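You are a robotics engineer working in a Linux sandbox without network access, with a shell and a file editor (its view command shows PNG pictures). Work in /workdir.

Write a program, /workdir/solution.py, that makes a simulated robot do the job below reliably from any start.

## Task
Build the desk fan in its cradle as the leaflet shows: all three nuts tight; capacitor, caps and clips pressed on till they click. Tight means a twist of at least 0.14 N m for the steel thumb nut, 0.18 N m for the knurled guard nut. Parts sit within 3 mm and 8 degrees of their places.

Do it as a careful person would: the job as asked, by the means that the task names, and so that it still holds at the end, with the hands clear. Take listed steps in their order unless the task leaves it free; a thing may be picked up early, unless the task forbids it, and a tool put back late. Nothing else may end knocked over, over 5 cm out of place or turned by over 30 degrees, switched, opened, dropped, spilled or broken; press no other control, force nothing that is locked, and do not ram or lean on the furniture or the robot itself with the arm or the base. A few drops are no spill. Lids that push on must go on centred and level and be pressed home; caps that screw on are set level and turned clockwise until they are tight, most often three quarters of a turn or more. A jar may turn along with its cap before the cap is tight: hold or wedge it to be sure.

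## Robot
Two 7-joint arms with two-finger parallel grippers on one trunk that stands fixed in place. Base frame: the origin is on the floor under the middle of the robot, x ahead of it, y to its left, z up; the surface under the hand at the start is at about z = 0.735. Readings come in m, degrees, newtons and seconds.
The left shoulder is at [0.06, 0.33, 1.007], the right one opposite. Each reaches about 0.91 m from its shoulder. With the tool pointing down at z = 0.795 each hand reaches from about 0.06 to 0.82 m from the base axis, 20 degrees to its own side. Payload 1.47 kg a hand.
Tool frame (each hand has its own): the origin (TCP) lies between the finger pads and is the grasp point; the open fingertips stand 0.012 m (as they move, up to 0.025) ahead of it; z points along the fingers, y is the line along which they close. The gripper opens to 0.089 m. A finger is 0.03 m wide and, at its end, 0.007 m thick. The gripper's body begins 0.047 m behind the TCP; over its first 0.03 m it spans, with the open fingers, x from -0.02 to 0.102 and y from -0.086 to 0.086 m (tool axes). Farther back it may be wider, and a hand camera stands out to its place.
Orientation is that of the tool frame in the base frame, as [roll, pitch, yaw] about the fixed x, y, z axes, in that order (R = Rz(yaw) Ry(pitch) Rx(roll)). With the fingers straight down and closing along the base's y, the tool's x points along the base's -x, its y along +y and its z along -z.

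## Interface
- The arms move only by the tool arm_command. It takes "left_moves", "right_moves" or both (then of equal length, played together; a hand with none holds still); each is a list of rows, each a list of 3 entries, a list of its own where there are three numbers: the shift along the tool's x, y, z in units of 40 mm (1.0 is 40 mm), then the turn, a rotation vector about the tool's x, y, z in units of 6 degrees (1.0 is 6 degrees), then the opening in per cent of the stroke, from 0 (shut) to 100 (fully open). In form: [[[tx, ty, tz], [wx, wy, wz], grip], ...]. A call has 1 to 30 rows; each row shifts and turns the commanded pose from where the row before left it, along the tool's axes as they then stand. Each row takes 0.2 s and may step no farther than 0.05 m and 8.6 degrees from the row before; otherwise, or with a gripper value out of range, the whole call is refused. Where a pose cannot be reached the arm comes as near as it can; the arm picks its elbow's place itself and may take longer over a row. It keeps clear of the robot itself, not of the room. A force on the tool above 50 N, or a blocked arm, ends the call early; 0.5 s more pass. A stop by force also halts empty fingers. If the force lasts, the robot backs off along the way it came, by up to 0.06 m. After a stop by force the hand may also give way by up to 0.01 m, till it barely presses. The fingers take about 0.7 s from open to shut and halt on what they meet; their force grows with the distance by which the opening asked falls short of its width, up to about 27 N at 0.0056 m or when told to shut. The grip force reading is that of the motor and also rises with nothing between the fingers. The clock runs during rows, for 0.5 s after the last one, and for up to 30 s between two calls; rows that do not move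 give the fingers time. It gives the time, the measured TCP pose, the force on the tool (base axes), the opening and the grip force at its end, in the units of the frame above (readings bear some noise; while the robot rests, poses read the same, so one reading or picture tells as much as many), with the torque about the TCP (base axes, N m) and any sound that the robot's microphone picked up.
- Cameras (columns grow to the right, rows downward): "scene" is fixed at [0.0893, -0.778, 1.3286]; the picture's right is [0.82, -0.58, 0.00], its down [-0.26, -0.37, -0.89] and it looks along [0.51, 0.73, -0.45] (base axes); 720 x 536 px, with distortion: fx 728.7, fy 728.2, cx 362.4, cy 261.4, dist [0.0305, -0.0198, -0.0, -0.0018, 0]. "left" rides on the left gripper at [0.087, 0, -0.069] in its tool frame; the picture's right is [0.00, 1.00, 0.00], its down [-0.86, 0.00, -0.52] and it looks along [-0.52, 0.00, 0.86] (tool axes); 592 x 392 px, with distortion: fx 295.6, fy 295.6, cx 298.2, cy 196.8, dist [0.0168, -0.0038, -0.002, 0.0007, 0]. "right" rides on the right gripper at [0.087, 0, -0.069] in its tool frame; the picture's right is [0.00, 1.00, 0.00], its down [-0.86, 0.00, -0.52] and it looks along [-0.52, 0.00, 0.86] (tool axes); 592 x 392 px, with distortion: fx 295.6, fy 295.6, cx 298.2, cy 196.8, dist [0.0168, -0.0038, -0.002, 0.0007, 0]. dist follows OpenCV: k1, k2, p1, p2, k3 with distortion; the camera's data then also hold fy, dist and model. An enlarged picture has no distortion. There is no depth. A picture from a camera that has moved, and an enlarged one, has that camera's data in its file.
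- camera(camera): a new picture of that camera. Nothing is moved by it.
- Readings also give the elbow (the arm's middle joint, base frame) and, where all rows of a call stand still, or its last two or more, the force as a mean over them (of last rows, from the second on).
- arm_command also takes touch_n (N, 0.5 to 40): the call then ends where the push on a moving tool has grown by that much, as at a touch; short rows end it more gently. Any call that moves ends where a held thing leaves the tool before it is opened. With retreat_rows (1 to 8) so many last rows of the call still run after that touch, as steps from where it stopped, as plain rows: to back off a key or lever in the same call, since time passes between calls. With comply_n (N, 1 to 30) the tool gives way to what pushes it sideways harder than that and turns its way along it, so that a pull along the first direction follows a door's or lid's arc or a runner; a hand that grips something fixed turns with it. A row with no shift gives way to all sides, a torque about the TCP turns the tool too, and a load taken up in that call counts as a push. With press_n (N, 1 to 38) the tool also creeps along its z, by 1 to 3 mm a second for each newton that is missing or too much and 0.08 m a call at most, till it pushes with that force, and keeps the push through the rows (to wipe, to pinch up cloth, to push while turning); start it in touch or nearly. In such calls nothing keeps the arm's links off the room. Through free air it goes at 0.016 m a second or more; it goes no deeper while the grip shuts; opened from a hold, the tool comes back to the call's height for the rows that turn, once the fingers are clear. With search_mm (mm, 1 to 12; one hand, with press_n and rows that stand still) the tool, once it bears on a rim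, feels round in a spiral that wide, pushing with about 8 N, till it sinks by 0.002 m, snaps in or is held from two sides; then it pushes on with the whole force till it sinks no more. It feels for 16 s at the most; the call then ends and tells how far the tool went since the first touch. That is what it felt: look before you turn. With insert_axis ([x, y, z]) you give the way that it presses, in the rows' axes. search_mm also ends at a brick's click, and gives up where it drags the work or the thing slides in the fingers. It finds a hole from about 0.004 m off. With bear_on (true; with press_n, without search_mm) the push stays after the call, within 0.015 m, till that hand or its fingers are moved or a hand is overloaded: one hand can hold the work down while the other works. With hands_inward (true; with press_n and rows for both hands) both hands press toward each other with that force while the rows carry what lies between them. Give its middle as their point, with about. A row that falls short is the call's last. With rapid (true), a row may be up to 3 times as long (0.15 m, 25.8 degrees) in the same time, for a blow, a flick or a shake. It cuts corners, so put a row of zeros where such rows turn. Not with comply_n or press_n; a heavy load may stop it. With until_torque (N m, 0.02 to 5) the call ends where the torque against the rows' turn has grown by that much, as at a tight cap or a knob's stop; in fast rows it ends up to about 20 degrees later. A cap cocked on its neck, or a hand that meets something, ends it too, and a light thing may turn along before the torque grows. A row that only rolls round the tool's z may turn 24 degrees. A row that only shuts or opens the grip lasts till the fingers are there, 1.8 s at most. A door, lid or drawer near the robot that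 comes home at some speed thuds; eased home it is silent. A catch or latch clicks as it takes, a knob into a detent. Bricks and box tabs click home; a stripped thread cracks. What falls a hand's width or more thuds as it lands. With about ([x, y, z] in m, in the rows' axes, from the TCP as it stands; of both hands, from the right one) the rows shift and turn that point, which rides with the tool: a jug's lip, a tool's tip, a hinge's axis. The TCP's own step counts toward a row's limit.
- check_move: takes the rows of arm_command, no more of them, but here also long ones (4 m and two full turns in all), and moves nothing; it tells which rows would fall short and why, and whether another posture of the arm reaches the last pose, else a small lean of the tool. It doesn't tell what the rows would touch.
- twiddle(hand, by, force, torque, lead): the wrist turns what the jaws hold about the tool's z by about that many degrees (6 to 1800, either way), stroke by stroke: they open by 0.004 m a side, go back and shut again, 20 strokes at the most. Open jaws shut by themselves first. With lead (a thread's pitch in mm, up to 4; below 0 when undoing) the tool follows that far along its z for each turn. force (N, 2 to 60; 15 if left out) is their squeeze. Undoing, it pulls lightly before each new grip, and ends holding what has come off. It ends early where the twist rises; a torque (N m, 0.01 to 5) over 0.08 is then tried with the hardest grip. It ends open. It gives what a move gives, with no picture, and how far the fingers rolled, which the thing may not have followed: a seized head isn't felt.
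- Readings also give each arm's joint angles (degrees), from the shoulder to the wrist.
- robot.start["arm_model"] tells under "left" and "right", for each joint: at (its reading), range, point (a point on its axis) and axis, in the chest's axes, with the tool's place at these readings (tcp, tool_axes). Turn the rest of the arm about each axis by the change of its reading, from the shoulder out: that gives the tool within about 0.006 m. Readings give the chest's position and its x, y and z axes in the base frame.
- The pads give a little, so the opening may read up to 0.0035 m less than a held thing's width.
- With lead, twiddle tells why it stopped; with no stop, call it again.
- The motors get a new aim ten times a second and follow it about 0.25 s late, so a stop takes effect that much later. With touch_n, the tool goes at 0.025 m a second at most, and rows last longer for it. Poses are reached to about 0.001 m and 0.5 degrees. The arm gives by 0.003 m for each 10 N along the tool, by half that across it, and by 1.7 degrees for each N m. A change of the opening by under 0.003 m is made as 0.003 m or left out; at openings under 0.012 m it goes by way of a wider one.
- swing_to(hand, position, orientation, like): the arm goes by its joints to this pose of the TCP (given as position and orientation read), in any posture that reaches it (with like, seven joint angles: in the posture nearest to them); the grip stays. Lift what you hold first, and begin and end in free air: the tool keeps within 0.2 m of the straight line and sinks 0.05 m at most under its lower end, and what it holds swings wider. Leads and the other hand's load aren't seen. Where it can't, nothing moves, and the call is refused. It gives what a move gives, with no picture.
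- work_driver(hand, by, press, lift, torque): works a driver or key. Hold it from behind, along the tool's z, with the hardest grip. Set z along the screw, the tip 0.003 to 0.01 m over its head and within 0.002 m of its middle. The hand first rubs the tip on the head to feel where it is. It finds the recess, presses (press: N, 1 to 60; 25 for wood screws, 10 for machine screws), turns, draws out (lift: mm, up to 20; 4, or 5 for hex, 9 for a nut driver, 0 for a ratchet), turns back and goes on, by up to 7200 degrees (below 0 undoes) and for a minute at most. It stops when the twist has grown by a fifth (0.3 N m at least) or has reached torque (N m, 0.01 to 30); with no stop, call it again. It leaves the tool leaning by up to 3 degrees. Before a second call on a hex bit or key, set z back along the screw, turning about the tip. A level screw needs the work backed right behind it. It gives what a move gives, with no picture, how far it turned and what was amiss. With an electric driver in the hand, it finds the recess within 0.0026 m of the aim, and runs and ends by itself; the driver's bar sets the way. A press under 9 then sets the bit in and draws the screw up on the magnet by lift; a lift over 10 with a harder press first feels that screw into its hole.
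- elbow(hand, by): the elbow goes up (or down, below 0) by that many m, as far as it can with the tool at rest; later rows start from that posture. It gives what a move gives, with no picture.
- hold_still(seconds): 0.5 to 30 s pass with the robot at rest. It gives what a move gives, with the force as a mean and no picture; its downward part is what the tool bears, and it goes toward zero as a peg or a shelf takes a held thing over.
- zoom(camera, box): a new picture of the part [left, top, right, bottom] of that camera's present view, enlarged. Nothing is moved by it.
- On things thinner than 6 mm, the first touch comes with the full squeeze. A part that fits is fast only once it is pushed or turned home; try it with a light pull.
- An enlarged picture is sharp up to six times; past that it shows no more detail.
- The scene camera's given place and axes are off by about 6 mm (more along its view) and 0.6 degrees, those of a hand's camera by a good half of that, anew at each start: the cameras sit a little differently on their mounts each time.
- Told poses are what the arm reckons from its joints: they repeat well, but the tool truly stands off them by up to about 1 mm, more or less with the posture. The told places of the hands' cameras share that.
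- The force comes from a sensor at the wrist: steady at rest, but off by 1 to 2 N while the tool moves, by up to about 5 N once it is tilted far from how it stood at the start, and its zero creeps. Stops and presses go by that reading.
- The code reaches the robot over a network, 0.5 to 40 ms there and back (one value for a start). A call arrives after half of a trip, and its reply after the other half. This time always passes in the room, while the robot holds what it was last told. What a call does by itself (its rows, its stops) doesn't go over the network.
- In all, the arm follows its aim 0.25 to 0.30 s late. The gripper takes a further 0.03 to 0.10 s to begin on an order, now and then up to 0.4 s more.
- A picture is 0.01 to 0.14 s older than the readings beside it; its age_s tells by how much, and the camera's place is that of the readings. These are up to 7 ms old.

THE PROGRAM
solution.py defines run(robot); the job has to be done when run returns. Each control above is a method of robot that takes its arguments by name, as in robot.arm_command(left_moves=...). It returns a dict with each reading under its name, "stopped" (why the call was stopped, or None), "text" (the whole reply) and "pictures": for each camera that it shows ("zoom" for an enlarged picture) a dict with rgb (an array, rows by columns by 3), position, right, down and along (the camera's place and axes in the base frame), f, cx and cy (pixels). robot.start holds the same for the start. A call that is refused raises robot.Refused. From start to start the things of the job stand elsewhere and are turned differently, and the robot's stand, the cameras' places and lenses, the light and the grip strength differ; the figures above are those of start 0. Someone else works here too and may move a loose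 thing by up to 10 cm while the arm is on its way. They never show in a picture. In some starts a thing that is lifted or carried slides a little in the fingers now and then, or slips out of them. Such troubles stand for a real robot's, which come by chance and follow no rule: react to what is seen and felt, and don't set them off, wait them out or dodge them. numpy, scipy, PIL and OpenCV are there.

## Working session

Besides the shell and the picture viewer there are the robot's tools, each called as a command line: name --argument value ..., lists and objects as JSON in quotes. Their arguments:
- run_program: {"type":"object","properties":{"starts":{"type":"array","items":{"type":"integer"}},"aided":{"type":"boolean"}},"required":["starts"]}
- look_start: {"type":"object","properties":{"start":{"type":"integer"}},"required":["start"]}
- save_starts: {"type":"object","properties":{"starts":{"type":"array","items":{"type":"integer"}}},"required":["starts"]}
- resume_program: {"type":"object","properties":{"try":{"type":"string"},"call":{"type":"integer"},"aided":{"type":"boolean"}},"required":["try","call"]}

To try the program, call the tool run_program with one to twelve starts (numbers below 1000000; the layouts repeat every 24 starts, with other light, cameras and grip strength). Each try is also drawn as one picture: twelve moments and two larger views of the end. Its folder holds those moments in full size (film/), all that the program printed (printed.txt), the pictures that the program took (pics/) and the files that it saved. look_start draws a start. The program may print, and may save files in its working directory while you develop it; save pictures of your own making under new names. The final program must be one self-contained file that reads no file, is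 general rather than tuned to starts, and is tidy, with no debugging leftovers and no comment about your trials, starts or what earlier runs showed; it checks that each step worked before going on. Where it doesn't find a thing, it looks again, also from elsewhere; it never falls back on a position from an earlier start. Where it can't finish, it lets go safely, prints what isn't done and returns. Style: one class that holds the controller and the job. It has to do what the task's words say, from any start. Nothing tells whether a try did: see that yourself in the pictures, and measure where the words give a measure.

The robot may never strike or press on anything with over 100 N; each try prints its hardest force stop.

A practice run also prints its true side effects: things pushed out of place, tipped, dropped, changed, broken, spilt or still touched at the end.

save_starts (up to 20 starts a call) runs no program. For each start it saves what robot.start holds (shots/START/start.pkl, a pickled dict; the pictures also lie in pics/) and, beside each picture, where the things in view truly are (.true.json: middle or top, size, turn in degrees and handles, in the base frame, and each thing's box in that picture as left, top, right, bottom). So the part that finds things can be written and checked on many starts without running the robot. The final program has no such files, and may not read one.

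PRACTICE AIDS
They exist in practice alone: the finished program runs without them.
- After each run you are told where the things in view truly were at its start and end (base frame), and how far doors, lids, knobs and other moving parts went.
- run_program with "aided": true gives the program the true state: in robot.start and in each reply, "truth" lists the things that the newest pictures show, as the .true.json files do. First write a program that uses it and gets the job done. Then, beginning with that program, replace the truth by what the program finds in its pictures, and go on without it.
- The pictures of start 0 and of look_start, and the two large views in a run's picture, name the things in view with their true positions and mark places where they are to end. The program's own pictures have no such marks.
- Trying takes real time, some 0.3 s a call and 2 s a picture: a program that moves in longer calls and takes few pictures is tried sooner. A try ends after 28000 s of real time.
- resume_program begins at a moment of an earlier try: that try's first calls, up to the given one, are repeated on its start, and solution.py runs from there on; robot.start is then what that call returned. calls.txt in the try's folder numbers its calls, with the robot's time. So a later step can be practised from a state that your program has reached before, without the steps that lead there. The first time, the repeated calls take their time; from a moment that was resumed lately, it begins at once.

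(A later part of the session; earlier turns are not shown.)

```bash
cd /workdir; cat src/e_vision.py src/f_control.py
```

```text
# ---------------------------------------------------------------- seeing

MARGIN = 250


def camera_pose(shot):
    return frame(shot["position"], Rotation.from_matrix(np.c_[shot["right"], shot["down"], shot["along"]]).as_matrix())


def develop(shot, hand, tool, width):
    """A picture with what is needed to measure in it; `told` is its camera's pose before calibration."""
    rgb, told = np.asarray(shot["rgb"], np.float32), camera_pose(shot)
    return Record(hand=hand, tool=tool, fingers=finger_shape(width), told=told, pose=told, rgb=rgb,
                  focal=shot["f"], centre=np.array([shot["cx"], shot["cy"]]), size=np.array(rgb.shape[1::-1]),
                  tone=cv2.GaussianBlur(16 * np.sqrt(rgb + 4), (0, 0), 1.0), slopes=None, masks={})


def project(picture, points):
    local = apply(inverse(picture.pose), points)
    return local[..., :2] / np.maximum(local[..., 2:], 1e-6) * picture.focal + picture.centre


def unproject(picture, pixel, height):
    """The point at a height that a pixel shows."""
    eye, ray = picture.pose[:3, 3], picture.pose[:3, :3] @ np.r_[(pixel - picture.centre) / picture.focal, 1]
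    return eye + ray * (height - eye[2]) / min(ray[2], -0.05)


def scale(picture, point):
    """Pixels for each mm at a point."""
    return picture.focal * MM / max(apply(inverse(picture.pose), point)[2], 0.03)


def in_view(picture, points, others=(), border=3):
    """Which points lie in the picture and are hidden neither by the fingers nor by the other things."""
    pixels = project(picture, points)
    seen = np.all((pixels > border) & (pixels < picture.size - 1 - border), axis=1)
    for shape, pose in [(picture.fingers, picture.tool)] + [(other.kind.shape, other.pose) for other in others]:
        back = inverse(pose)
        seen[seen] = ~hidden(shape, apply(back, points[seen]), apply(back, picture.pose[:3, 3]))
    return seen


def outline(picture, shape, pose, others=(), clip=True, thin=1):
    """The visible edge points of a shape, their pixels and the normals there."""
    points, tangents = edges(shape, apply(inverse(pose), picture.pose[:3, 3]), thin)
    points, tangents = apply(pose, points), tangents @ pose[:3, :3].T
    pixels = project(picture, points)
    along = project(picture, points + MM * tangents) - pixels
    length = np.linalg.norm(along, axis=1)
    keep = length > 0.25 * scale(picture, pose[:3, 3])
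    if clip:
        keep &= in_view(picture, points, others)
    return points[keep], pixels[keep], along[keep, ::-1] * [1, -1] / length[keep, None]


def sample(image, pixels):
    pixels = np.asarray(pixels, np.float32)
    return cv2.remap(image, pixels[..., 0], pixels[..., 1], cv2.INTER_LINEAR, borderMode=cv2.BORDER_REPLICATE)


def nearest_edges(picture, pixels, normals, spread):
    """For each pixel, how far along its normal the likeliest edge lies, and a weight from 0 to 1."""
    steps = np.arange(-int(2.5 * spread) - 3, int(2.5 * spread) + 4)
    line = pixels[:, None] + steps[:, None] * normals[:, None]
    tone = sum(sample(picture.tone, line + side * normals[:, None, ::-1] * [1, -1]) for side in (-1.5, 0, 1.5)) / 3
    slope = np.linalg.norm(tone[:, 2:] - tone[:, :-2], axis=2) / 2
    before, here, after = slope[:, :-2], slope[:, 1:-1], slope[:, 2:]
    offset = steps[2:-2] + np.clip((before - after) / np.minimum(before - 2 * here + after, -1e-6) / 2, -0.5, 0.5)
    weight = (here >= before) * (here > after) * (here > 2) * here / (here + 8) * np.exp(-(offset / spread) ** 2 / 2)
    best = np.arange(len(pixels)), weight.argmax(1)
    return offset[best], weight[best]


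def edge_equations(picture, shape, pose, spread, others, pivot):
    """Weighted misses of a shape's edges (mm) and their slopes by the shape's and by the camera's pose."""
    points, pixels, normals = outline(picture, shape, pose, others)
    if len(points) < 5:
        return np.zeros(0), np.zeros((0, 12)), np.zeros(0)
    magnify = scale(picture, pivot)
    offset, weight = nearest_edges(picture, pixels, normals, max(spread * magnify, 0.9))
    local = apply(inverse(picture.pose), points)
    by_local = np.c_[normals, -np.sum(normals * local[:, :2], axis=1) / local[:, 2]] * picture.focal / local[:, 2:]
    by_point = by_local @ picture.pose[:3, :3].T
    slopes = np.c_[by_point * MM, np.radians(np.cross(points - pivot, by_point)),
                   -by_local * MM, -np.radians(np.cross(local, by_local))]
    trust = np.sqrt(weight) / np.hypot(1.5, 0.8 * magnify)
    return offset * trust, slopes * trust[:, None], weight


def fit(pictures, shape, pose, freedom, reach=3.0, others=(), axes=np.eye(3), pivot=None, mount_freedom=None):
    """Moves a shape till its edges lie on those in the pictures, which may start `reach` mm off.

    `freedom` is how far it may shift (mm) and turn (degrees) along `axes`. With `mount_freedom` the pictures'
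    camera may shift and turn on its mount too. Returns the pose and how well the edges are borne out (0 to 1).
    """
    sigma = np.r_[freedom, np.zeros(6) if mount_freedom is None else mount_freedom] + 1e-4
    pivot = apply(pose, shape.middle) if pivot is None else pivot
    start, total, support = pose, np.zeros(12), 0.0
    mount = inverse(pictures[0].told) @ pictures[0].pose
    for spread in [*np.geomspace(reach, 0.35, int(4 + 2.5 * np.log(reach / 0.35))), 0.35]:
        parts = [edge_equations(picture, shape, pose, spread, others, pivot + axes @ total[:3] * MM)
                 for picture in pictures]
        misses, slopes, weights = (np.concatenate(column) for column in zip(*parts))
        support = weights.sum() / (len(weights) + 10)
        slopes[:, :3], slopes[:, 3:6] = slopes[:, :3] @ axes, slopes[:, 3:6] @ axes
        total += np.linalg.solve(slopes.T @ slopes + np.diag(sigma ** -2), slopes.T @ misses - total / sigma ** 2)
        pose = shifted(turned(start, axes @ total[3:6], pivot), axes @ total[:3] * MM)
        if mount_freedom is not None:
            for picture in pictures:
                picture.pose = picture.told @ mount @ frame(total[6:9] * MM, turn(total[9:]))
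    return pose, support


def colour_mask(picture, colour):
    if colour not in picture.masks:
        hsv = cv2.cvtColor(cv2.GaussianBlur(picture.rgb, (0, 0), 0.7) / 255, cv2.COLOR_RGB2HSV)
        hue, saturation, value = cv2.split(hsv)
        (hue0, hue1), (saturation0, saturation1), (value0, value1) = COLOURS[colour]
        mask = (((hue - hue0) % 360 <= hue1 - hue0) & (saturation >= saturation0) & (saturation <= saturation1)
                & (value >= value0) & (value <= value1))
        mat = (hue > 75) & (hue < 175) & (saturation > 0.16) & (value > 0.22) & (colour != "green")
        picture.masks[colour] = (mask & ~mat).astype(np.uint8)
    return picture.masks[colour]


def colour_share(pictures, kind, pose, others=()):
    """How much of what is seen of a part has the part's colour."""
    spot, right, count = apply(pose, kind.trace), 0.0, 0
    for picture in pictures:
        seen = in_view(picture, spot, others)
        right += sample(colour_mask(picture, kind.colour), project(picture, spot)[None])[0, seen].sum()
        count += seen.sum()
    return right / max(count, 4)


def slope_maps(picture):
    """How strongly an edge with each of twelve normals shows at each pixel."""
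    if picture.slopes is None:
        dx, dy = (cv2.Sobel(picture.tone, -1, *order, scale=1 / 8) for order in ((1, 0), (0, 1)))
        slopes = np.array([np.linalg.norm(dx * np.cos(angle) + dy * np.sin(angle), axis=2)
                           for angle in np.arange(12) * np.pi / 12], np.float32)
        slopes = np.maximum(slopes - np.roll(slopes, 6, 0) - 1, 0)
        picture.slopes = np.pad((255 * slopes / (slopes + 8)).astype(np.uint8), [(0, 0)] + [(MARGIN, MARGIN + 1)] * 2)
    return picture.slopes


def foreground(picture, window):
    """Where the picture differs from what surrounds it in a window of so many pixels."""
    half = int(window / 8)
    if half not in picture.masks:
        small = cv2.resize(picture.tone, None, fx=0.25, fy=0.25, interpolation=cv2.INTER_AREA).astype(np.uint8)
        ground = cv2.resize(cv2.medianBlur(small, 2 * half + 1), picture.size.tolist())
        picture.masks[half] = np.linalg.norm(picture.tone - ground, axis=2) > 14
    return picture.masks[half]


def colour_patches(picture, kind, rest):
    """Groups of pixels on which the middle of a resting part's spot might lie."""
    spot = apply(rest, kind.spot)
    magnify = scale(picture, unproject(picture, picture.size / 2, spot[:, 2].mean()))
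    radii = np.linalg.norm((spot - spot.mean(0))[:, :2], axis=1) / MM * magnify
    half = int(radii.max()) + 2
    out = np.hypot(*np.mgrid[-half:half + 1, -half:half + 1])
    kernel = sum(np.abs(out - radius) < 0.8 for radius in radii).astype(np.float32)
    mask = colour_mask(picture, kind.colour) * foreground(picture, 96 * magnify)
    likely = cv2.filter2D(mask, cv2.CV_32F, kernel / kernel.sum()) > (0.7 if abs(rest[2, 2]) > 0.99 else 0.55)
    labels = cv2.connectedComponents(cv2.dilate(likely.astype(np.uint8), np.ones((5, 5))))[1]
    stride = max(1, round(1.3 * magnify))
    pixels = np.argwhere(labels[::stride, ::stride])[:, ::-1] * stride
    keys = labels[pixels[:, 1], pixels[:, 0]]
    for key in np.unique(keys):
        patch = pixels[keys == key]
        tiles = (patch - patch.min(0)) // int(50 * magnify) @ [1, 1000]
        yield from (patch[tiles == tile] for tile in np.unique(tiles))


def best_match(picture, kind, rest, patch, yaws):
    """The score and pose of a resting part whose spot lies in the patch, over all of the yaws."""
    middle, anchor, maps = apply(rest, kind.spot).mean(0), patch.mean(0), slope_maps(picture)
    place, best = unproject(picture, anchor, middle[2]), (-1,)
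    for yaw in yaws:
        pose = shifted(turned(rest, yaw * UP, middle), place - middle)
        _, pixels, normals = outline(picture, kind.shape, pose, clip=False, thin=1 + len(kind.shape.points) // 250)
        bins = np.round(np.arctan2(normals[:, 1], normals[:, 0]) * 12 / np.pi).astype(int) % 12
        at = np.clip(np.round(pixels - anchor).astype(int), -MARGIN, MARGIN) + MARGIN
        offsets = np.ravel_multi_index((bins, at[:, 1], at[:, 0]), maps.shape)
        scores = maps.ravel()[(patch @ [1, maps.shape[2]])[:, None] + offsets].mean(1) / 255
        if scores.max() > best[0]:
            best = scores.max(), shifted(pose, unproject(picture, patch[scores.argmax()], middle[2]) - place)
    return best


def search(picture, kind, rest, allowed, most=4):
    """Poses in which a part, resting like `rest` and turned any way, fits the picture; the best come first."""
    height = apply(rest, kind.spot)[:, 2].mean()
    period = max(kind.period, 1) if abs(rest[2, 2]) > 0.99 else 360
    patches = [patch for patch in colour_patches(picture, kind, rest)
               if allowed(unproject(picture, patch.mean(0), height))]
    rough = sorted(((*best_match(picture, kind, rest, patch, np.arange(0, period, 15)), patch) for patch in patches),
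                   key=lambda match: -match[0])[:most]
    yaws = np.arange(0, period, np.degrees(min(3 * MM / kind.shape.radius, 0.25)))
    fine = [best_match(picture, kind, rest, patch, yaws) for score, _, patch in rough if score > 0.1]
    return [pose for score, pose in sorted(fine, key=lambda match: -match[0]) if score > 0.15]


def likeness(picture, kind, pose, others):
    """A resting part fitted to a picture: its pose, how well edges and colour agree, and how fully it is seen."""
    pose, support = fit([picture], kind.shape, pose, [3, 3, 0.7, 0, 0, 3], 2, others)
    seen = len(outline(picture, kind.shape, pose, others)[0]) / len(outline(picture, kind.shape, pose, clip=False)[0])
    return pose, support * colour_share([picture], kind, pose, others), min(seen / 0.8, 1)


def agreement(pictures, thing, others):
    """How well a thing agrees with all of the pictures that should show it; its old score counts as one."""
    spot = apply(thing.pose, thing.kind.spot)
    views = [likeness(picture, thing.kind, thing.pose, others)[1:] for picture in pictures
             if in_view(picture, spot, others).mean() > 0.6]
    return (thing.score / 2 + sum(score * seen for score, seen in views)) / (0.5 + sum(seen for _, seen in views))


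def colour_votes(pictures, kind, points, known):
    """How much of a part's colour shows round each of the points; what shows on known things counts for less."""
    skins = np.vstack([apply(thing.pose, skin[skin[:, 2] > BOARD[5] + MM] if thing.kind is CRADLE else skin)
                       for thing in known for skin in [thing.kind.shape.skin]])
    total, count = np.zeros(len(points)), np.full(len(points), 0.7)
    for picture in pictures:
        magnify = scale(picture, unproject(picture, picture.size / 2, skins[:, 2].min()))
        across = magnify * min(kind.shape.radius, 0.03) / MM
        cover = np.zeros(picture.size[::-1], np.float32)
        cover[pixel_index(picture, skins[in_view(picture, skins)])] = 0.65
        weight = 1 - cv2.dilate(cover, np.ones((int(5 * magnify) | 1,) * 2))
        share = colour_mask(picture, kind.colour) * foreground(picture, 5 * across) * weight
        share = cv2.blur(share, (int(1.2 * across) | 1,) * 2)
        seen = in_view(picture, points)
        total[seen] += share[pixel_index(picture, points[seen])]
        count += seen
    return total / count


def pixel_index(picture, points):
    return tuple(np.round(project(picture, points)).astype(int).T[::-1])


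def glance(pictures, shape, pose, spread):
    """Roughly how well a shape's edges are borne out within `spread` mm."""
    weights = [np.zeros(10)]
    for picture in pictures:
        points, pixels, normals = outline(picture, shape, pose, clip=False, thin=1 + len(shape.points) // 150)
        weights.append(nearest_edges(picture, pixels, normals, spread * scale(picture, points[0]))[1])
    return np.concatenate(weights).mean()


def lettering(pictures, pose, others):
    """How much more than a blank face the capacitor's top face shows, or zero where it is not seen."""
    face, contrasts = apply(pose, crate(-11, 11, -1.5, 1.5, 26, 26, 0.5) * MM), []
    for picture in pictures:
        sight = picture.pose[:3, 3] - face.mean(0)
        if sight @ pose[:3, 2] > 0.25 * np.linalg.norm(sight) and in_view(picture, face, others).all():
            tone = sample(picture.tone, project(picture, face)[None])[0].mean(1)
            contrasts.append(np.percentile(tone, 90) - np.percentile(tone, 20))
    return np.median(contrasts) - 12 if contrasts else 0.0


HANDS = ("left", "right")
TABLE = 0.735
HOVER, CLEARANCE, SEATED = 0.055, 0.014, 0.0033
SIDE = dict(left=1, right=-1)
VIEWS = ([(0.36, 0.24), (0.56, 0.3), (0.74, 0.27), (0.52, 0), (0.36, -0.24), (0.56, -0.3), (0.74, -0.27), (0.72, -0.02)],
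         [(0.3, 0), (0.45, 0.36), (0.68, 0.38), (0.66, 0.12), (0.45, -0.1), (0.45, -0.38), (0.68, -0.38), (0.73, -0.14)])


class FanBuilder:
    """The controller of both arms, what it knows of the bench, and the job."""

    def __init__(self, robot):
        self.robot = robot
        self.models = robot.start["arm_model"]
        self.chest = frame(robot.start["chest position"], np.transpose(robot.start["chest axes"]))
        self.shoulder = {hand: apply(self.chest, self.models[hand]["point"][0]) for hand in HANDS}
        self.lens = {hand: robot.start["pictures"][hand] for hand in HANDS}
        self.mount = {hand: np.eye(4) for hand in HANDS}
        self.offset = {hand: np.zeros(3) for hand in HANDS}
        self.bias = {hand: (camera_pose(self.lens[hand]) @ inverse(CAMERA))[:3, 3] - robot.start[hand + "_position"]
                     for hand in HANDS}
        self.reading, self.tool, self.clicked = None, {}, False
        self.note(robot.start)
        self.aim = dict(self.tool)
        self.opening = dict.fromkeys(HANDS, STROKE)
        self.table, self.cradle, self.things = TABLE, None, []
        self.load = dict.fromkeys(HANDS)
        self.working, self.errand = None, None

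    # ------------------------------------------------------------ moving

    def note(self, reading):
        self.reading = reading
        self.clicked |= any(sound in str(reading.get("heard")) for sound in ("snap", "click"))
        for hand in HANDS:
            axes = Rotation.from_euler("xyz", reading[hand + "_orientation"], degrees=True).as_matrix()
            self.tool[hand] = frame(reading[hand + "_position"] + self.bias[hand] + self.offset[hand], axes)

    def width(self, hand):
        return self.reading[hand + "_width"]

    def posture(self, hand, tool):
        if stretch(self.shoulder[hand], tool) > ARM_LENGTH:
            return None
        return solve_arm(self.models[hand], inverse(self.chest) @ tool)

    def play(self, hand, rows, **options):
        """Moves through rows, each a tool pose or an opening; returns why it stopped early, or None."""
        while rows:
            start, steps = self.aim[hand], []
            for row in rows[:30]:
                before = self.aim[hand]
                (self.aim if np.ndim(row) else self.opening)[hand] = row
                step = inverse(before) @ self.aim[hand]
                steps.append([(step[:3, 3] / 0.04).tolist(), (rotation_vector(step) / 6).tolist(),
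                              float(np.clip(100 * self.opening[hand] / STROKE, 0, 100))])
            self.note(self.robot.arm_command(**{hand + "_moves": steps}, **options))
            rows, end, here, stopped = rows[30:], self.aim[hand], self.tool[hand], self.reading["stopped"]
            if "search_mm" in options:
                self.aim[hand] = frame(here[:3, 3], end[:3, :3])
            elif "press_n" in options:
                self.aim[hand] = shifted(end, (here - end)[2, 3] * UP)
            elif stopped:
                self.aim[hand] = nearest_between(start, end, here)
            if np.linalg.norm(difference(self.aim[hand], here)) > 7:
                self.aim[hand] = here
            self.mind_load(hand)
            if stopped:
                return stopped
        return None

    def mind_load(self, hand):
        load = self.load[hand]
        if load:
            load.pose = self.tool[hand] @ load.held
            if self.width(hand) < load.width / 2 or "left the tool" in str(self.reading["stopped"]):
                self.load[hand] = None
                raise RuntimeError(f"the {load.kind.name} has slipped out of the fingers")

    def line(self, hand, start, goal, step=0.04, angle=7.0):
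        """Poses along a straight line on which the last joint stays within its range."""
        shoulder = self.shoulder[hand]
        (swing0, azimuth0), (swing1, _) = attitude(start), attitude(goal)
        spin = (wrist_turn(shoulder, goal) - wrist_turn(shoulder, start)
                + wrap(bearing(wrist_line(shoulder, goal)) - bearing(wrist_line(shoulder, start))))
        if abs(wrap(spin)) < 12:
            spin = wrap(spin)
        way = goal[:3, 3] - start[:3, 3]
        count = int(max(np.linalg.norm(way) / step, (abs(spin) + np.linalg.norm(swing1 - swing0)) / angle)) + 1
        return [frame(start[:3, 3] + t * way, turn(swing0 + t * (swing1 - swing0)) @ tool_axes(azimuth0 + t * spin))
                for t in np.arange(1, count + 1) / count]

    def move(self, hand, goal, step=0.04, rest=0, **options):
        return self.play(hand, self.line(hand, self.aim[hand], goal, step) + [goal] * rest, **options)

    def swing(self, hand, goal):
        """Goes by the joints into the elbow-up posture for a pose; tells whether it could."""
        angles = self.posture(hand, goal)
        if angles is None:
            return False
        try:
            self.note(self.robot.swing_to(
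                hand=hand, position=(goal[:3, 3] - self.bias[hand] - self.offset[hand]).tolist(), like=angles.tolist(),
                orientation=Rotation.from_matrix(goal[:3, :3]).as_euler("xyz", degrees=True).tolist()))
        except self.robot.Refused:
            return False
        arrived = self.off(hand, goal) < 5 * MM and not self.reading["stopped"]
        self.aim[hand] = goal if arrived else self.tool[hand]
        return arrived

    def cloud(self, scene):
        return np.vstack([np.zeros((1, 3))] + [apply(thing.pose, thing.kind.shape.skin) for thing in scene])

    def obstacles(self, scene, without):
        return np.vstack([self.cloud(thing for thing in scene if thing is not without), apply(self.cradle.pose, KEEP_OUT)])

    def lifts(self, hand, poses):
        """How much each pose has to be raised to keep the hand and its load well above everything."""
        load = self.load[hand]
        body = hand_skin(round(self.opening[hand] if load is None else load.width, 3))
        if load:
            body = np.vstack([body, apply(load.held, load.kind.shape.skin[::3])])

        def cells(points):
            return tuple(np.clip((points[:, :2] + (0, 0.75)) // 0.005, 0, 299).astype(int).T)

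        cloud, heights = self.obstacles(self.things, load), np.full((300, 300), self.table, np.float32)
        np.maximum.at(heights, cells(cloud), cloud[:, 2])
        heights = cv2.dilate(heights, np.ones((7, 7))) + 0.02
        return np.array([max(0, (heights[cells(points)] - points[:, 2]).max())
                         for points in (apply(pose, body) for pose in poses)])

    def travel(self, hand, goal):
        """Goes up, across and down to a pose, clear of all that is known."""
        start = self.aim[hand]
        poses = [start] + self.line(hand, start, goal, step=0.02)
        heights = np.array([pose[2, 3] for pose in poses]) + self.lifts(hand, poses)
        heights = maximum_filter1d(heights, 3)
        heights = np.minimum(np.maximum.accumulate(heights), np.maximum.accumulate(heights[::-1])[::-1])
        path = [start]
        for pose in [shifted(pose, (height - pose[2, 3]) * UP) for pose, height in zip(poses, heights)] + [goal]:
            path += self.line(hand, path[-1], self.within_reach(hand, pose, ARM_LENGTH + 2 * MM), step=0.03, angle=8)
        stopped = self.play(hand, path[1:] + self.line(hand, path[-1], goal))
        if not stopped and self.off(hand, goal) > 4 * MM:
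            self.raise_elbow(hand)
            stopped = self.move(hand, goal, step=0.02)
        if stopped or self.off(hand, goal) > 6 * MM:
            raise RuntimeError(f"the {hand} hand did not get where it was sent")

    def off(self, hand, goal):
        return np.linalg.norm((self.tool[hand] - goal)[:3, 3])

    def rise(self, hand, by, step=0.015):
        return self.move(hand, shifted(self.aim[hand], by * UP), step=step, rest=1)

    def raise_elbow(self, hand):
        """Gives an arm its elbow-up posture back, well above everything."""
        high = shifted(self.aim[hand], (self.lifts(hand, [self.aim[hand]])[0] + 0.04) * UP)
        high = self.within_reach(hand, high, ARM_LENGTH - 0.01)
        if self.posture(hand, high) is not None:
            self.move(hand, high)
            self.swing(hand, high)
            self.mind_load(hand)

    def within_reach(self, hand, tool, length):
        """The pose, drawn towards the shoulder till the arm is no longer than `length`."""
        inward = -heading(bearing(wrist_line(self.shoulder[hand], tool)))
        return shifted(tool, max(stretch(self.shoulder[hand], tool) - length, 0) * inward)

    def take_turn(self, hand):
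        """Parks the other hand, and makes this one ready."""
        if self.working not in (None, hand):
            self.park(self.working)
        self.working = hand
        if abs(self.reading[hand + "_joint angles"][2]) > 15:
            self.raise_elbow(hand)

    def park(self, hand):
        home = frame([0.40, 0.52 * SIDE[hand], 1.06], tool_axes(0))
        if self.cradle:
            self.opening[hand] = STROKE
            self.travel(hand, home)
        self.swing(hand, home)
        self.working = None
```

```bash
cd /workdir; cat src/g_look.py src/h_plan.py
```

```text
    # ------------------------------------------------------------ looking

    def picture(self, hand, box):
        shot = self.robot.zoom(camera=hand, box=[int(side) for side in box])["pictures"]["zoom"]
        told = shifted(camera_pose(shot), self.offset[hand])
        self.tool[hand] = told @ inverse(CAMERA)
        picture = develop(shot, hand, self.tool[hand], self.width(hand))
        picture.told = told
        picture.pose = picture.told @ self.mount[hand]
        return picture

    def look(self, hand, point, radius):
        """An enlarged picture of all that lies within a radius of a point."""
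        lens = self.lens[hand]
        local = apply(inverse(self.tool[hand] @ CAMERA @ self.mount[hand]), point)
        size = np.array(lens["rgb"].shape[1::-1])
        half = np.minimum(max(1.15 * lens["f"] * radius / local[2], 33) * np.array([1.25, 1]), size / 2)
        middle = np.clip(local[:2] / local[2] * lens["f"] + (lens["cx"], lens["cy"]), half, size - half)
        return self.picture(hand, np.round(np.r_[middle - half, middle + half]))

    def look_at(self, hand, kind, pose):
        return self.look(hand, apply(pose, kind.shape.middle), max(kind.shape.radius + 0.01, 0.03))

    def survey(self, places):
        """Pictures from high above places on the bench."""
        pictures, axes = [], tool_axes(0, -20)
        for hand in HANDS:
            for x, y in places:
                goal = frame((x, y, self.table + 0.4) - axes @ CAMERA[:3, 3], axes)
                if (y >= 0) != (hand == "left") or self.posture(hand, goal) is None:
                    continue
                if self.cradle:
                    self.go_looking(hand, goal)
                else:
                    self.swing(hand, goal)
                pictures += [self.picture(hand, (left, 0, left + 300, 250)) for left in (30, 262)]
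            if not self.cradle:
                self.park(hand)
        return pictures

    def circle_round(self, middle, radius):
        """Pictures, from several sides, of all that lies within a radius of a point."""
        def viewpoints(hand):
            outward = bearing(middle - self.shoulder[hand])
            for azimuth in (-150, -75, 0, 75, 150):
                tools = (facing(middle, outward + azimuth, *view) for view in product((8, -10, -31), (0.25, 0.32)))
                yield from islice((tool for tool in tools if self.can_hover(hand, tool)), 1)

        tours = {hand: list(viewpoints(hand)) for hand in HANDS if SIDE[hand] * middle[1] > -0.08}
        hand = max(tours, key=lambda hand: (len(tours[hand]), hand == self.working))
        tools = tours[hand][::1 if wrist_turn(self.shoulder[hand], self.aim[hand]) < 0 else -1]
        return [self.look(self.go_looking(hand, tool), middle, radius) for tool in tools]

    def can_hover(self, hand, tool):
        return self.posture(hand, tool) is not None and not self.lifts(hand, [tool])[0]

    def go_looking(self, hand, tool):
        self.take_turn(hand)
        self.opening[hand] = STROKE
        self.travel(hand, tool)
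        return hand

    def on_bench(self, points):
        if not self.cradle:
            return 0.35 < points[0] < 0.85 and abs(points[1]) < 0.3
        x, y, _ = apply(inverse(self.cradle.pose), points).T / MM
        taken = np.any([(x0 < x) & (x < x1) & (y0 < y) & (y < y1) for x0, x1, y0, y1, _, _ in NEIGHBOURS], axis=0)
        return (x > -520) & (x < 390) & (y > np.where(abs(x) < 220, -200, -300)) & (y < 390) & ~taken

    def find(self, pictures, kind):
        """The things of a kind that rest on the bench apart from the known ones, the likeliest first."""
        tree, sightings = cKDTree(self.cloud(self.things)), []

        def free(picture, point):
            sight = point + np.outer(np.linspace(-0.1, 0.4, 70), picture.pose[:3, 3] - point)
            return self.on_bench(point) and tree.query(sight, distance_upper_bound=5 * MM)[0].min() > 5 * MM

        for picture, rest in product(pictures, kind.rests):
            for pose in search(picture, kind, resting(kind, self.table, rest), lambda point: free(picture, point)):
                pose, score, seen = likeness(picture, kind, pose, self.things)
                if score * seen > 0.25 and free(picture, apply(pose, kind.spot).mean(0)):
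                    sightings.append(loose(kind, pose, score * seen))
        sightings = sorted(sightings, key=lambda thing: -thing.score)[:14]
        for thing in sightings:
            thing.score = agreement(pictures, thing, self.things)
        return distinct(sightings)

    def likely_places(self, pictures, kind, most):
        """Where on the bench, or on anything on it, the pictures show a part's colour."""
        tree, reach = cKDTree(self.cloud(self.things)), min(kind.shape.radius, 0.04)
        pace = max(3 * MM, reach / 5)
        ground = apply(self.cradle.pose, list(product(np.arange(-0.52, 0.39, pace), np.arange(-0.3, 0.39, pace), [0])))
        ground = ground[self.on_bench(ground) & np.any([in_view(picture, ground) for picture in pictures], axis=0)]
        beside = cKDTree(tree.data[:, :2]).query(ground[:, :2], distance_upper_bound=reach)[0] < reach
        points = np.vstack([ground[beside | (height < reach)] + height * UP for height in np.arange(5 * MM, 0.19, pace)])
        gaps = tree.query(points, distance_upper_bound=reach + pace)[0]
        points = points[(gaps > 4 * MM) & (np.minimum(gaps, points[:, 2] - self.table) < reach + pace)]
        votes, places = colour_votes(pictures, kind, points, self.things), []
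        while len(places) < most and votes.max(initial=0) > 0.08:
            places.append(points[votes.argmax()])
            votes[np.linalg.norm(points - places[-1], axis=1) < 1.2 * reach] = 0
        return places

    def hunt(self, pictures, kind, places):
        """Fits a part, fallen any way up, to each of the places and to its peg; the likeliest come first."""
        middle, trials = kind.shape.middle, []
        for place in places:
            over_board = box_distance(BOARD[None], apply(inverse(self.cradle.pose), [place]) * (1, 1, 0))[0] == 0
            rests = [upright((0, 0, 0), yaw) @ resting(kind, self.table + BOARD[5] * over_board, rest)
                     for rest in tumbles(kind) for yaw in range(0, 360 if 90 in rest else kind.period or 1, 15)]
            rests = [shifted(rest, (place - apply(rest, middle)) * (1, 1, 0)) for rest in rests]
            trials.append((rests, [4, 4, 0.5, 0, 0, 15], 0.04))
            trials.append(([frame(place - axes @ middle, axes) for axes in attitudes(kind)], [4, 4, 4, 20, 20, 20], 0))
        step = self.steps_left()[0]
        if step.kind is kind:
            ends = [np.eye(4), upended(kind)][:1 + (UPSIDE_DOWN in tumbles(kind))]
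            heights = np.arange(0, step.entry - step.seat[2, 3] + 3 * MM, 3 * MM)
            trials.append(([shifted(self.cradle.pose @ step.seat, height * UP) @ upright((0, 0, 0), yaw) @ end
                            for height in heights for end in ends
                            for yaw in (range(0, 120, 8) if kind is PROPELLER else [0])], [1, 1, 3, 4, 4, 4], 0.04))
        found = []
        for seeds, freedom, bonus in trials:
            others = self.others(Record(pose=seeds[0]))
            views = [picture for picture in pictures if in_view(picture, apply(seeds[0], [middle]))[0]]
            for seed in sorted(seeds, key=lambda seed: -glance(views, kind.shape, seed, 1.5))[:4 * bool(views)]:
                pose, support = fit(views, kind.shape, seed, freedom, max(3, kind.shape.radius / 0.012), others)
                found.append(loose(kind, pose, support + bonus))
        return distinct(found)

    def retrieve(self, kind, pictures, hints=()):
        """Looks for a part that has fallen or been moved: in the pictures at hand first, then all over the bench."""
        tried = [np.zeros(3)]
        for views in (None, *VIEWS)[not pictures:]:
            pictures = self.survey(views) if views else pictures
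            guesses = self.find(pictures, kind) + self.hunt(pictures, kind, [*self.likely_places(pictures, kind, 6), *hints])
            for guess in distinct(guesses)[:3]:
                if guess.score > 0.22 and np.linalg.norm(tried - centre(guess), axis=1).min() > 0.008:
                    tried.append(centre(guess))
                    close = self.circle_round(centre(guess), max(kind.shape.radius + 0.012, 0.03))
                    for thing in self.hunt(close, kind, [centre(guess), *self.likely_places(close, kind, 1)])[:1]:
                        if thing.score > 0.33:
                            self.read_label(close, thing)
                            return self.things.append(thing)
        return None

    def calibrate(self, hand):
        """Looks at the cradle from all round, to learn how the camera sits and where this arm has the cradle."""
        middle, pictures = apply(self.cradle.pose, (0, 0, 0.035)), []
        outward = bearing(middle - self.shoulder[hand])
        for azimuth, tilt in ((-140, -15), (-80, 8), (-40, -31), (0, 8), (40, -31), (80, 8), (140, -15)):
            tool = facing(middle, outward + azimuth, tilt, 0.25)
            if self.can_hover(hand, tool):
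                pictures.append(self.look(self.go_looking(hand, tool), middle, 0.08))
        pose = self.cradle.pose
        for reach in (9, 3):
            pose, support = fit(pictures, CRADLE.shape, pose, [9, 9, 3, 0, 0, 2], reach, mount_freedom=[4] * 3 + [0.4] * 3)
        if support < 0.3:
            raise RuntimeError(f"the {hand} camera could not be calibrated on the cradle")
        self.mount[hand] = inverse(pictures[0].told) @ pictures[0].pose
        return pose

    def get_bearings(self):
        """Finds the cradle, makes both arms agree on its place, and finds the parts."""
        for hand in HANDS:
            self.park(hand)
        pictures = self.survey(VIEWS[0])
        found = self.find(pictures, CRADLE) or self.find(self.survey(VIEWS[1]), CRADLE)
        if not found:
            raise RuntimeError("the cradle was not found")
        self.cradle = found[0]
        self.cradle.seated, self.things = True, [self.cradle]
        seen = {hand: self.calibrate(hand) for hand in HANDS}
        self.cradle.pose = shifted(seen["left"], (seen["right"] - seen["left"])[:3, 3] / 2)
        self.table = self.cradle.pose[2, 3]
        for hand in HANDS:
            self.offset[hand] = (self.cradle.pose - seen[hand])[:3, 3]
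            self.aim[hand] = shifted(self.aim[hand], self.offset[hand])
        self.note(self.reading)
        for picture in pictures:
            picture.pose = shifted(picture.told, self.offset[picture.hand]) @ self.mount[picture.hand]
        self.take_stock(pictures)

    def take_stock(self, pictures):
        """Finds all of the parts."""
        for kind in LOOSE:
            self.things += self.find(pictures, kind)[:kind.count]
        for thing in self.things:
            if thing.kind is CAPACITOR:
                self.read_label(self.circle_round(centre(thing), 0.03), thing)
        for kind in (kind for kind in LOOSE if kind is not STAND):
            for _ in range(kind.count - sum(thing.kind is kind for thing in self.things)):
                self.retrieve(kind, pictures)

    def forget_moved(self, pictures):
        """Forgets the loose things that the pictures should show but do not, and returns them."""
        gone = [thing for thing in self.things if not thing.seated and agreement(pictures, thing, self.others(thing)) < 0.2]
        self.things = [thing for thing in self.things if not among(thing, *gone)]
        return gone

    def read_label(self, pictures, thing):
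        """Tells the capacitor's top from its bottom by the lettering."""
        if thing.kind is CAPACITOR:
            poses = thing.pose, thing.pose @ upended(CAPACITOR)
            thing.pose = max(poses, key=lambda pose: lettering(pictures, pose, self.others(thing)))

    # ------------------------------------------------------------ planning

    def strain(self, hand, tools, rise):
        """What each tool pose, and the one `rise` above it, asks of an arm; infinite where out of reach."""
        shoulder = self.shoulder[hand]
        length = np.maximum(stretch(shoulder, tools), stretch(shoulder, shifted(tools, rise * UP)))
        twist = np.abs(wrap(bearing(tools[:, :3, 1]) + 90 - bearing(wrist_line(shoulder, tools))))
        across = np.maximum(-SIDE[hand] * tools[:, 1, 3], 0)
        fine = ((length < ARM_LENGTH) & (twist < 163) & (across < 0.22)
                & (np.abs(tools[:, 2, 1]) < 0.2) & (tools[:, 2, 2] < -0.45))
        return np.where(fine, np.maximum(length - 0.6, 0) * 30 + (twist / 160) ** 2 + 5 * across, np.inf)

    def crowding(self, tool, width, opening, cloud):
        """What it costs to come down to a pose among the obstacles; infinite where the hand would touch them."""
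        boxes = np.vstack([hand_boxes(width)[:2], hand_boxes(opening)])
        middles, halves = apply(tool, boxes[:, :3] + boxes[:, 3:]) / 2 + tool[:3, 3] / 2, (boxes[:, 3:] - boxes[:, :3]) / 2
        low, high = (middles + sign * halves @ np.abs(tool[:3, :3].T) for sign in (-1, 1))
        if low[:4, 2].min() < self.table + MM or low[4:, 2].min() < self.table + 4 * MM:
            return np.inf
        cloud = cloud[np.all((cloud > low.min(0) - 0.007) & (cloud < high.max(0) + 0.007), axis=1)]
        gaps = np.full(len(boxes), 0.01)
        for rise in (0, 0.015, 0.04, 0.08):
            cloud = cloud[cloud[:, 2] > low[:, 2].min() + rise - 0.007]
            gaps = np.minimum(gaps, box_distance(boxes, apply(inverse(tool), cloud - rise * UP)))
            if gaps[:4].min() < 0.6 * MM or gaps[4:].min() < 2 * MM:
                return np.inf
        return (max(5 * MM - gaps[:4].min(), 0) + max(7 * MM - gaps[4:].min(), 0)) / (2 * MM)

    def plan(self, thing, start, goal, scene, rise=None):
        """The cheapest way to take a thing from one pose to another among the things of a scene, or None.

        With `rise` the goal is its final place, which it has to enter from that much higher.
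        """
        kind, cloud, best = thing.kind, self.obstacles(scene, thing), Record(cost=np.inf)
        clouds = [cloud[np.linalg.norm(cloud - pose[:3, 3], axis=1) < 0.3] for pose in (start, goal)]
        matching = np.subtract.outer(kind.yaws, kind.yaws) % (kind.period or 1) == 0
        limit = np.inf
        for way in pinches(kind, rise is not None, slant(start) > 45):
            if way.cost > min(best.cost, limit):
                break
            tools = start @ way.grips, goal @ way.grips
            corners = tools[1][:, 2, 3] + tools[1][:, 2, 2] * tip_reach(way.width) - PAD * np.abs(tools[1][:, 2, 0])
            fall = np.maximum(self.table + 1.5 * MM - corners, 0)
            tools[1][:, 2, 3] += fall
            falling = np.where(fall < 0.011, fall / MM, np.inf)
            strains = {hand: (self.strain(hand, tools[0], HOVER), self.strain(hand, tools[1], rise or 0.03) + falling)
                       for hand in HANDS}
            for gap in (5 * MM, 2.5 * MM):
                opening = way.width + 2 * gap

                @cache
                def crowd(side, index):
                    cost = self.crowding(tools[side][index], way.width, opening, clouds[side])
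                    return np.inf if cost == np.inf or not side and fouls(kind, way.grips[index], way.width, opening) else cost

                for hand, (taking, placing) in strains.items():
                    costs = np.add.outer(taking, placing) + way.cost + (gap < 4 * MM) + 0.3 * (hand != self.working)
                    for cost, a, b in sorted((costs[a, b], a, b) for a, b in np.argwhere(matching & (costs < best.cost))):
                        cost += crowd(0, a) if cost < best.cost else 0
                        cost += crowd(1, b) if cost < best.cost else 0
                        if cost < best.cost and all(self.posture(hand, tool) is not None for tool in (tools[0][a], tools[1][b])):
                            best = Record(cost=cost, hand=hand, way=way, grip=way.grips[a], opening=opening,
                                          goal=tools[1][b] @ inverse(way.grips[a]))
                            limit = min(limit, max(way.cost + 2.5, cost - 6))
        return best if best.cost < np.inf else None

    def plan_step(self, step, thing, start, scene):
        goal = shifted(self.cradle.pose @ step.seat, (step.release - step.seat[2, 3]) * UP)
        return self.plan(thing, start, goal, scene, step.entry - step.release + CLEARANCE)

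    def free_spots(self, thing):
        """Places well within reach, and clear of the finished fan, where a thing can be set down; the best first."""
        fan = Record(kind=REAR_GUARD, pose=self.cradle.pose)
        tree = cKDTree(self.obstacles(self.things + [fan], thing)[:, :2])
        spots = np.array(list(product(np.arange(0.34, 0.64, 0.02), np.arange(-0.34, 0.35, 0.02))))
        room = np.minimum(tree.query(spots)[0] - thing.kind.shape.radius, 0.06)
        merit = room - 0.05 * np.linalg.norm(spots - (0.48, thing.pose[1, 3] / 2), axis=1)
        return [np.r_[spots[k], 0] for k in np.argsort(-merit)[:24:8] if room[k] > 0.005]

    def plan_relay(self, step, thing, scene):
        """A way to set a thing down where it can be taken to its seat, or else where it can be stood up."""
        kind, spots = thing.kind, self.free_spots(thing)
        if not self.plan(thing, thing.pose, thing.pose, self.things):
            return None
        stand = [(STANDING, yaw) for yaw in ((90, 0, 45, 135) if kind.period else (0,))]
        lie = [(way_up, yaw) for way_up in tumbles(kind) if 90 in way_up for yaw in range(0, 360, 45)]
        stand = stand if kind is not ROTOR and slant(thing.pose) < 135 else []
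        lie = lie if kind is ROTOR or slant(thing.pose) > 45 else []
        for spot, (way_up, yaw) in [*product(spots, stand), *product(spots[:2], lie)]:
            rest = upright(spot, yaw) @ resting(kind, self.table, way_up)
            rest = shifted(rest, (spot - apply(rest, kind.shape.middle)) * (1, 1, 0))
            if way_up is STANDING or kind is ROTOR:
                onward = self.plan_step(step, thing, rest, scene)
            else:
                onward = self.plan(thing, rest, upright(spot + self.table * UP, yaw), self.things)
            plan = onward and self.plan(thing, thing.pose, rest, self.things)
            if plan:
                return plan
        return None

    def part_for(self, step, scene):
        """The loose part for a step; of two, the one that is on its peg or else lies on that side."""
        side = self.cradle.pose[:2, :2] @ step.seat[:2, 3]
        spare = [thing for thing in scene if thing.kind is step.kind and not thing.seated]
        return max(spare, key=lambda thing: (self.depth(step, thing) < 1, thing.pose[:2, 3] @ side), default=None)

    def depth(self, step, thing):
        """How far a thing that is squarely on a step's peg has still to go down; infinite where it is not on it."""
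        off = inverse(self.cradle.pose @ step.seat) @ thing.pose
        turned_by = abs(wrap(bearing(off[:3, 0]), 180)) * (thing.kind.period == 180)
        square = np.linalg.norm(off[:2, 3]) < 2.5 * MM and slant(off) < 6 and turned_by < 6
        return off[2, 3] if square and off[2, 3] < step.entry - step.seat[2, 3] else np.inf

    def steps_left(self):
        return JOB[sum(thing.seated for thing in self.things if thing is not self.cradle):]

    def foresee(self):
        """Each step that is left, with its part and with the things as they will stand by then."""
        scene = self.things
        for step in self.steps_left():
            thing = self.part_for(step, scene)
            if thing:
                yield step, thing, scene
            scene = [other for other in scene if other is not thing]
            scene.append(Record(kind=step.kind, pose=self.cradle.pose @ step.seat, seated=True))
```

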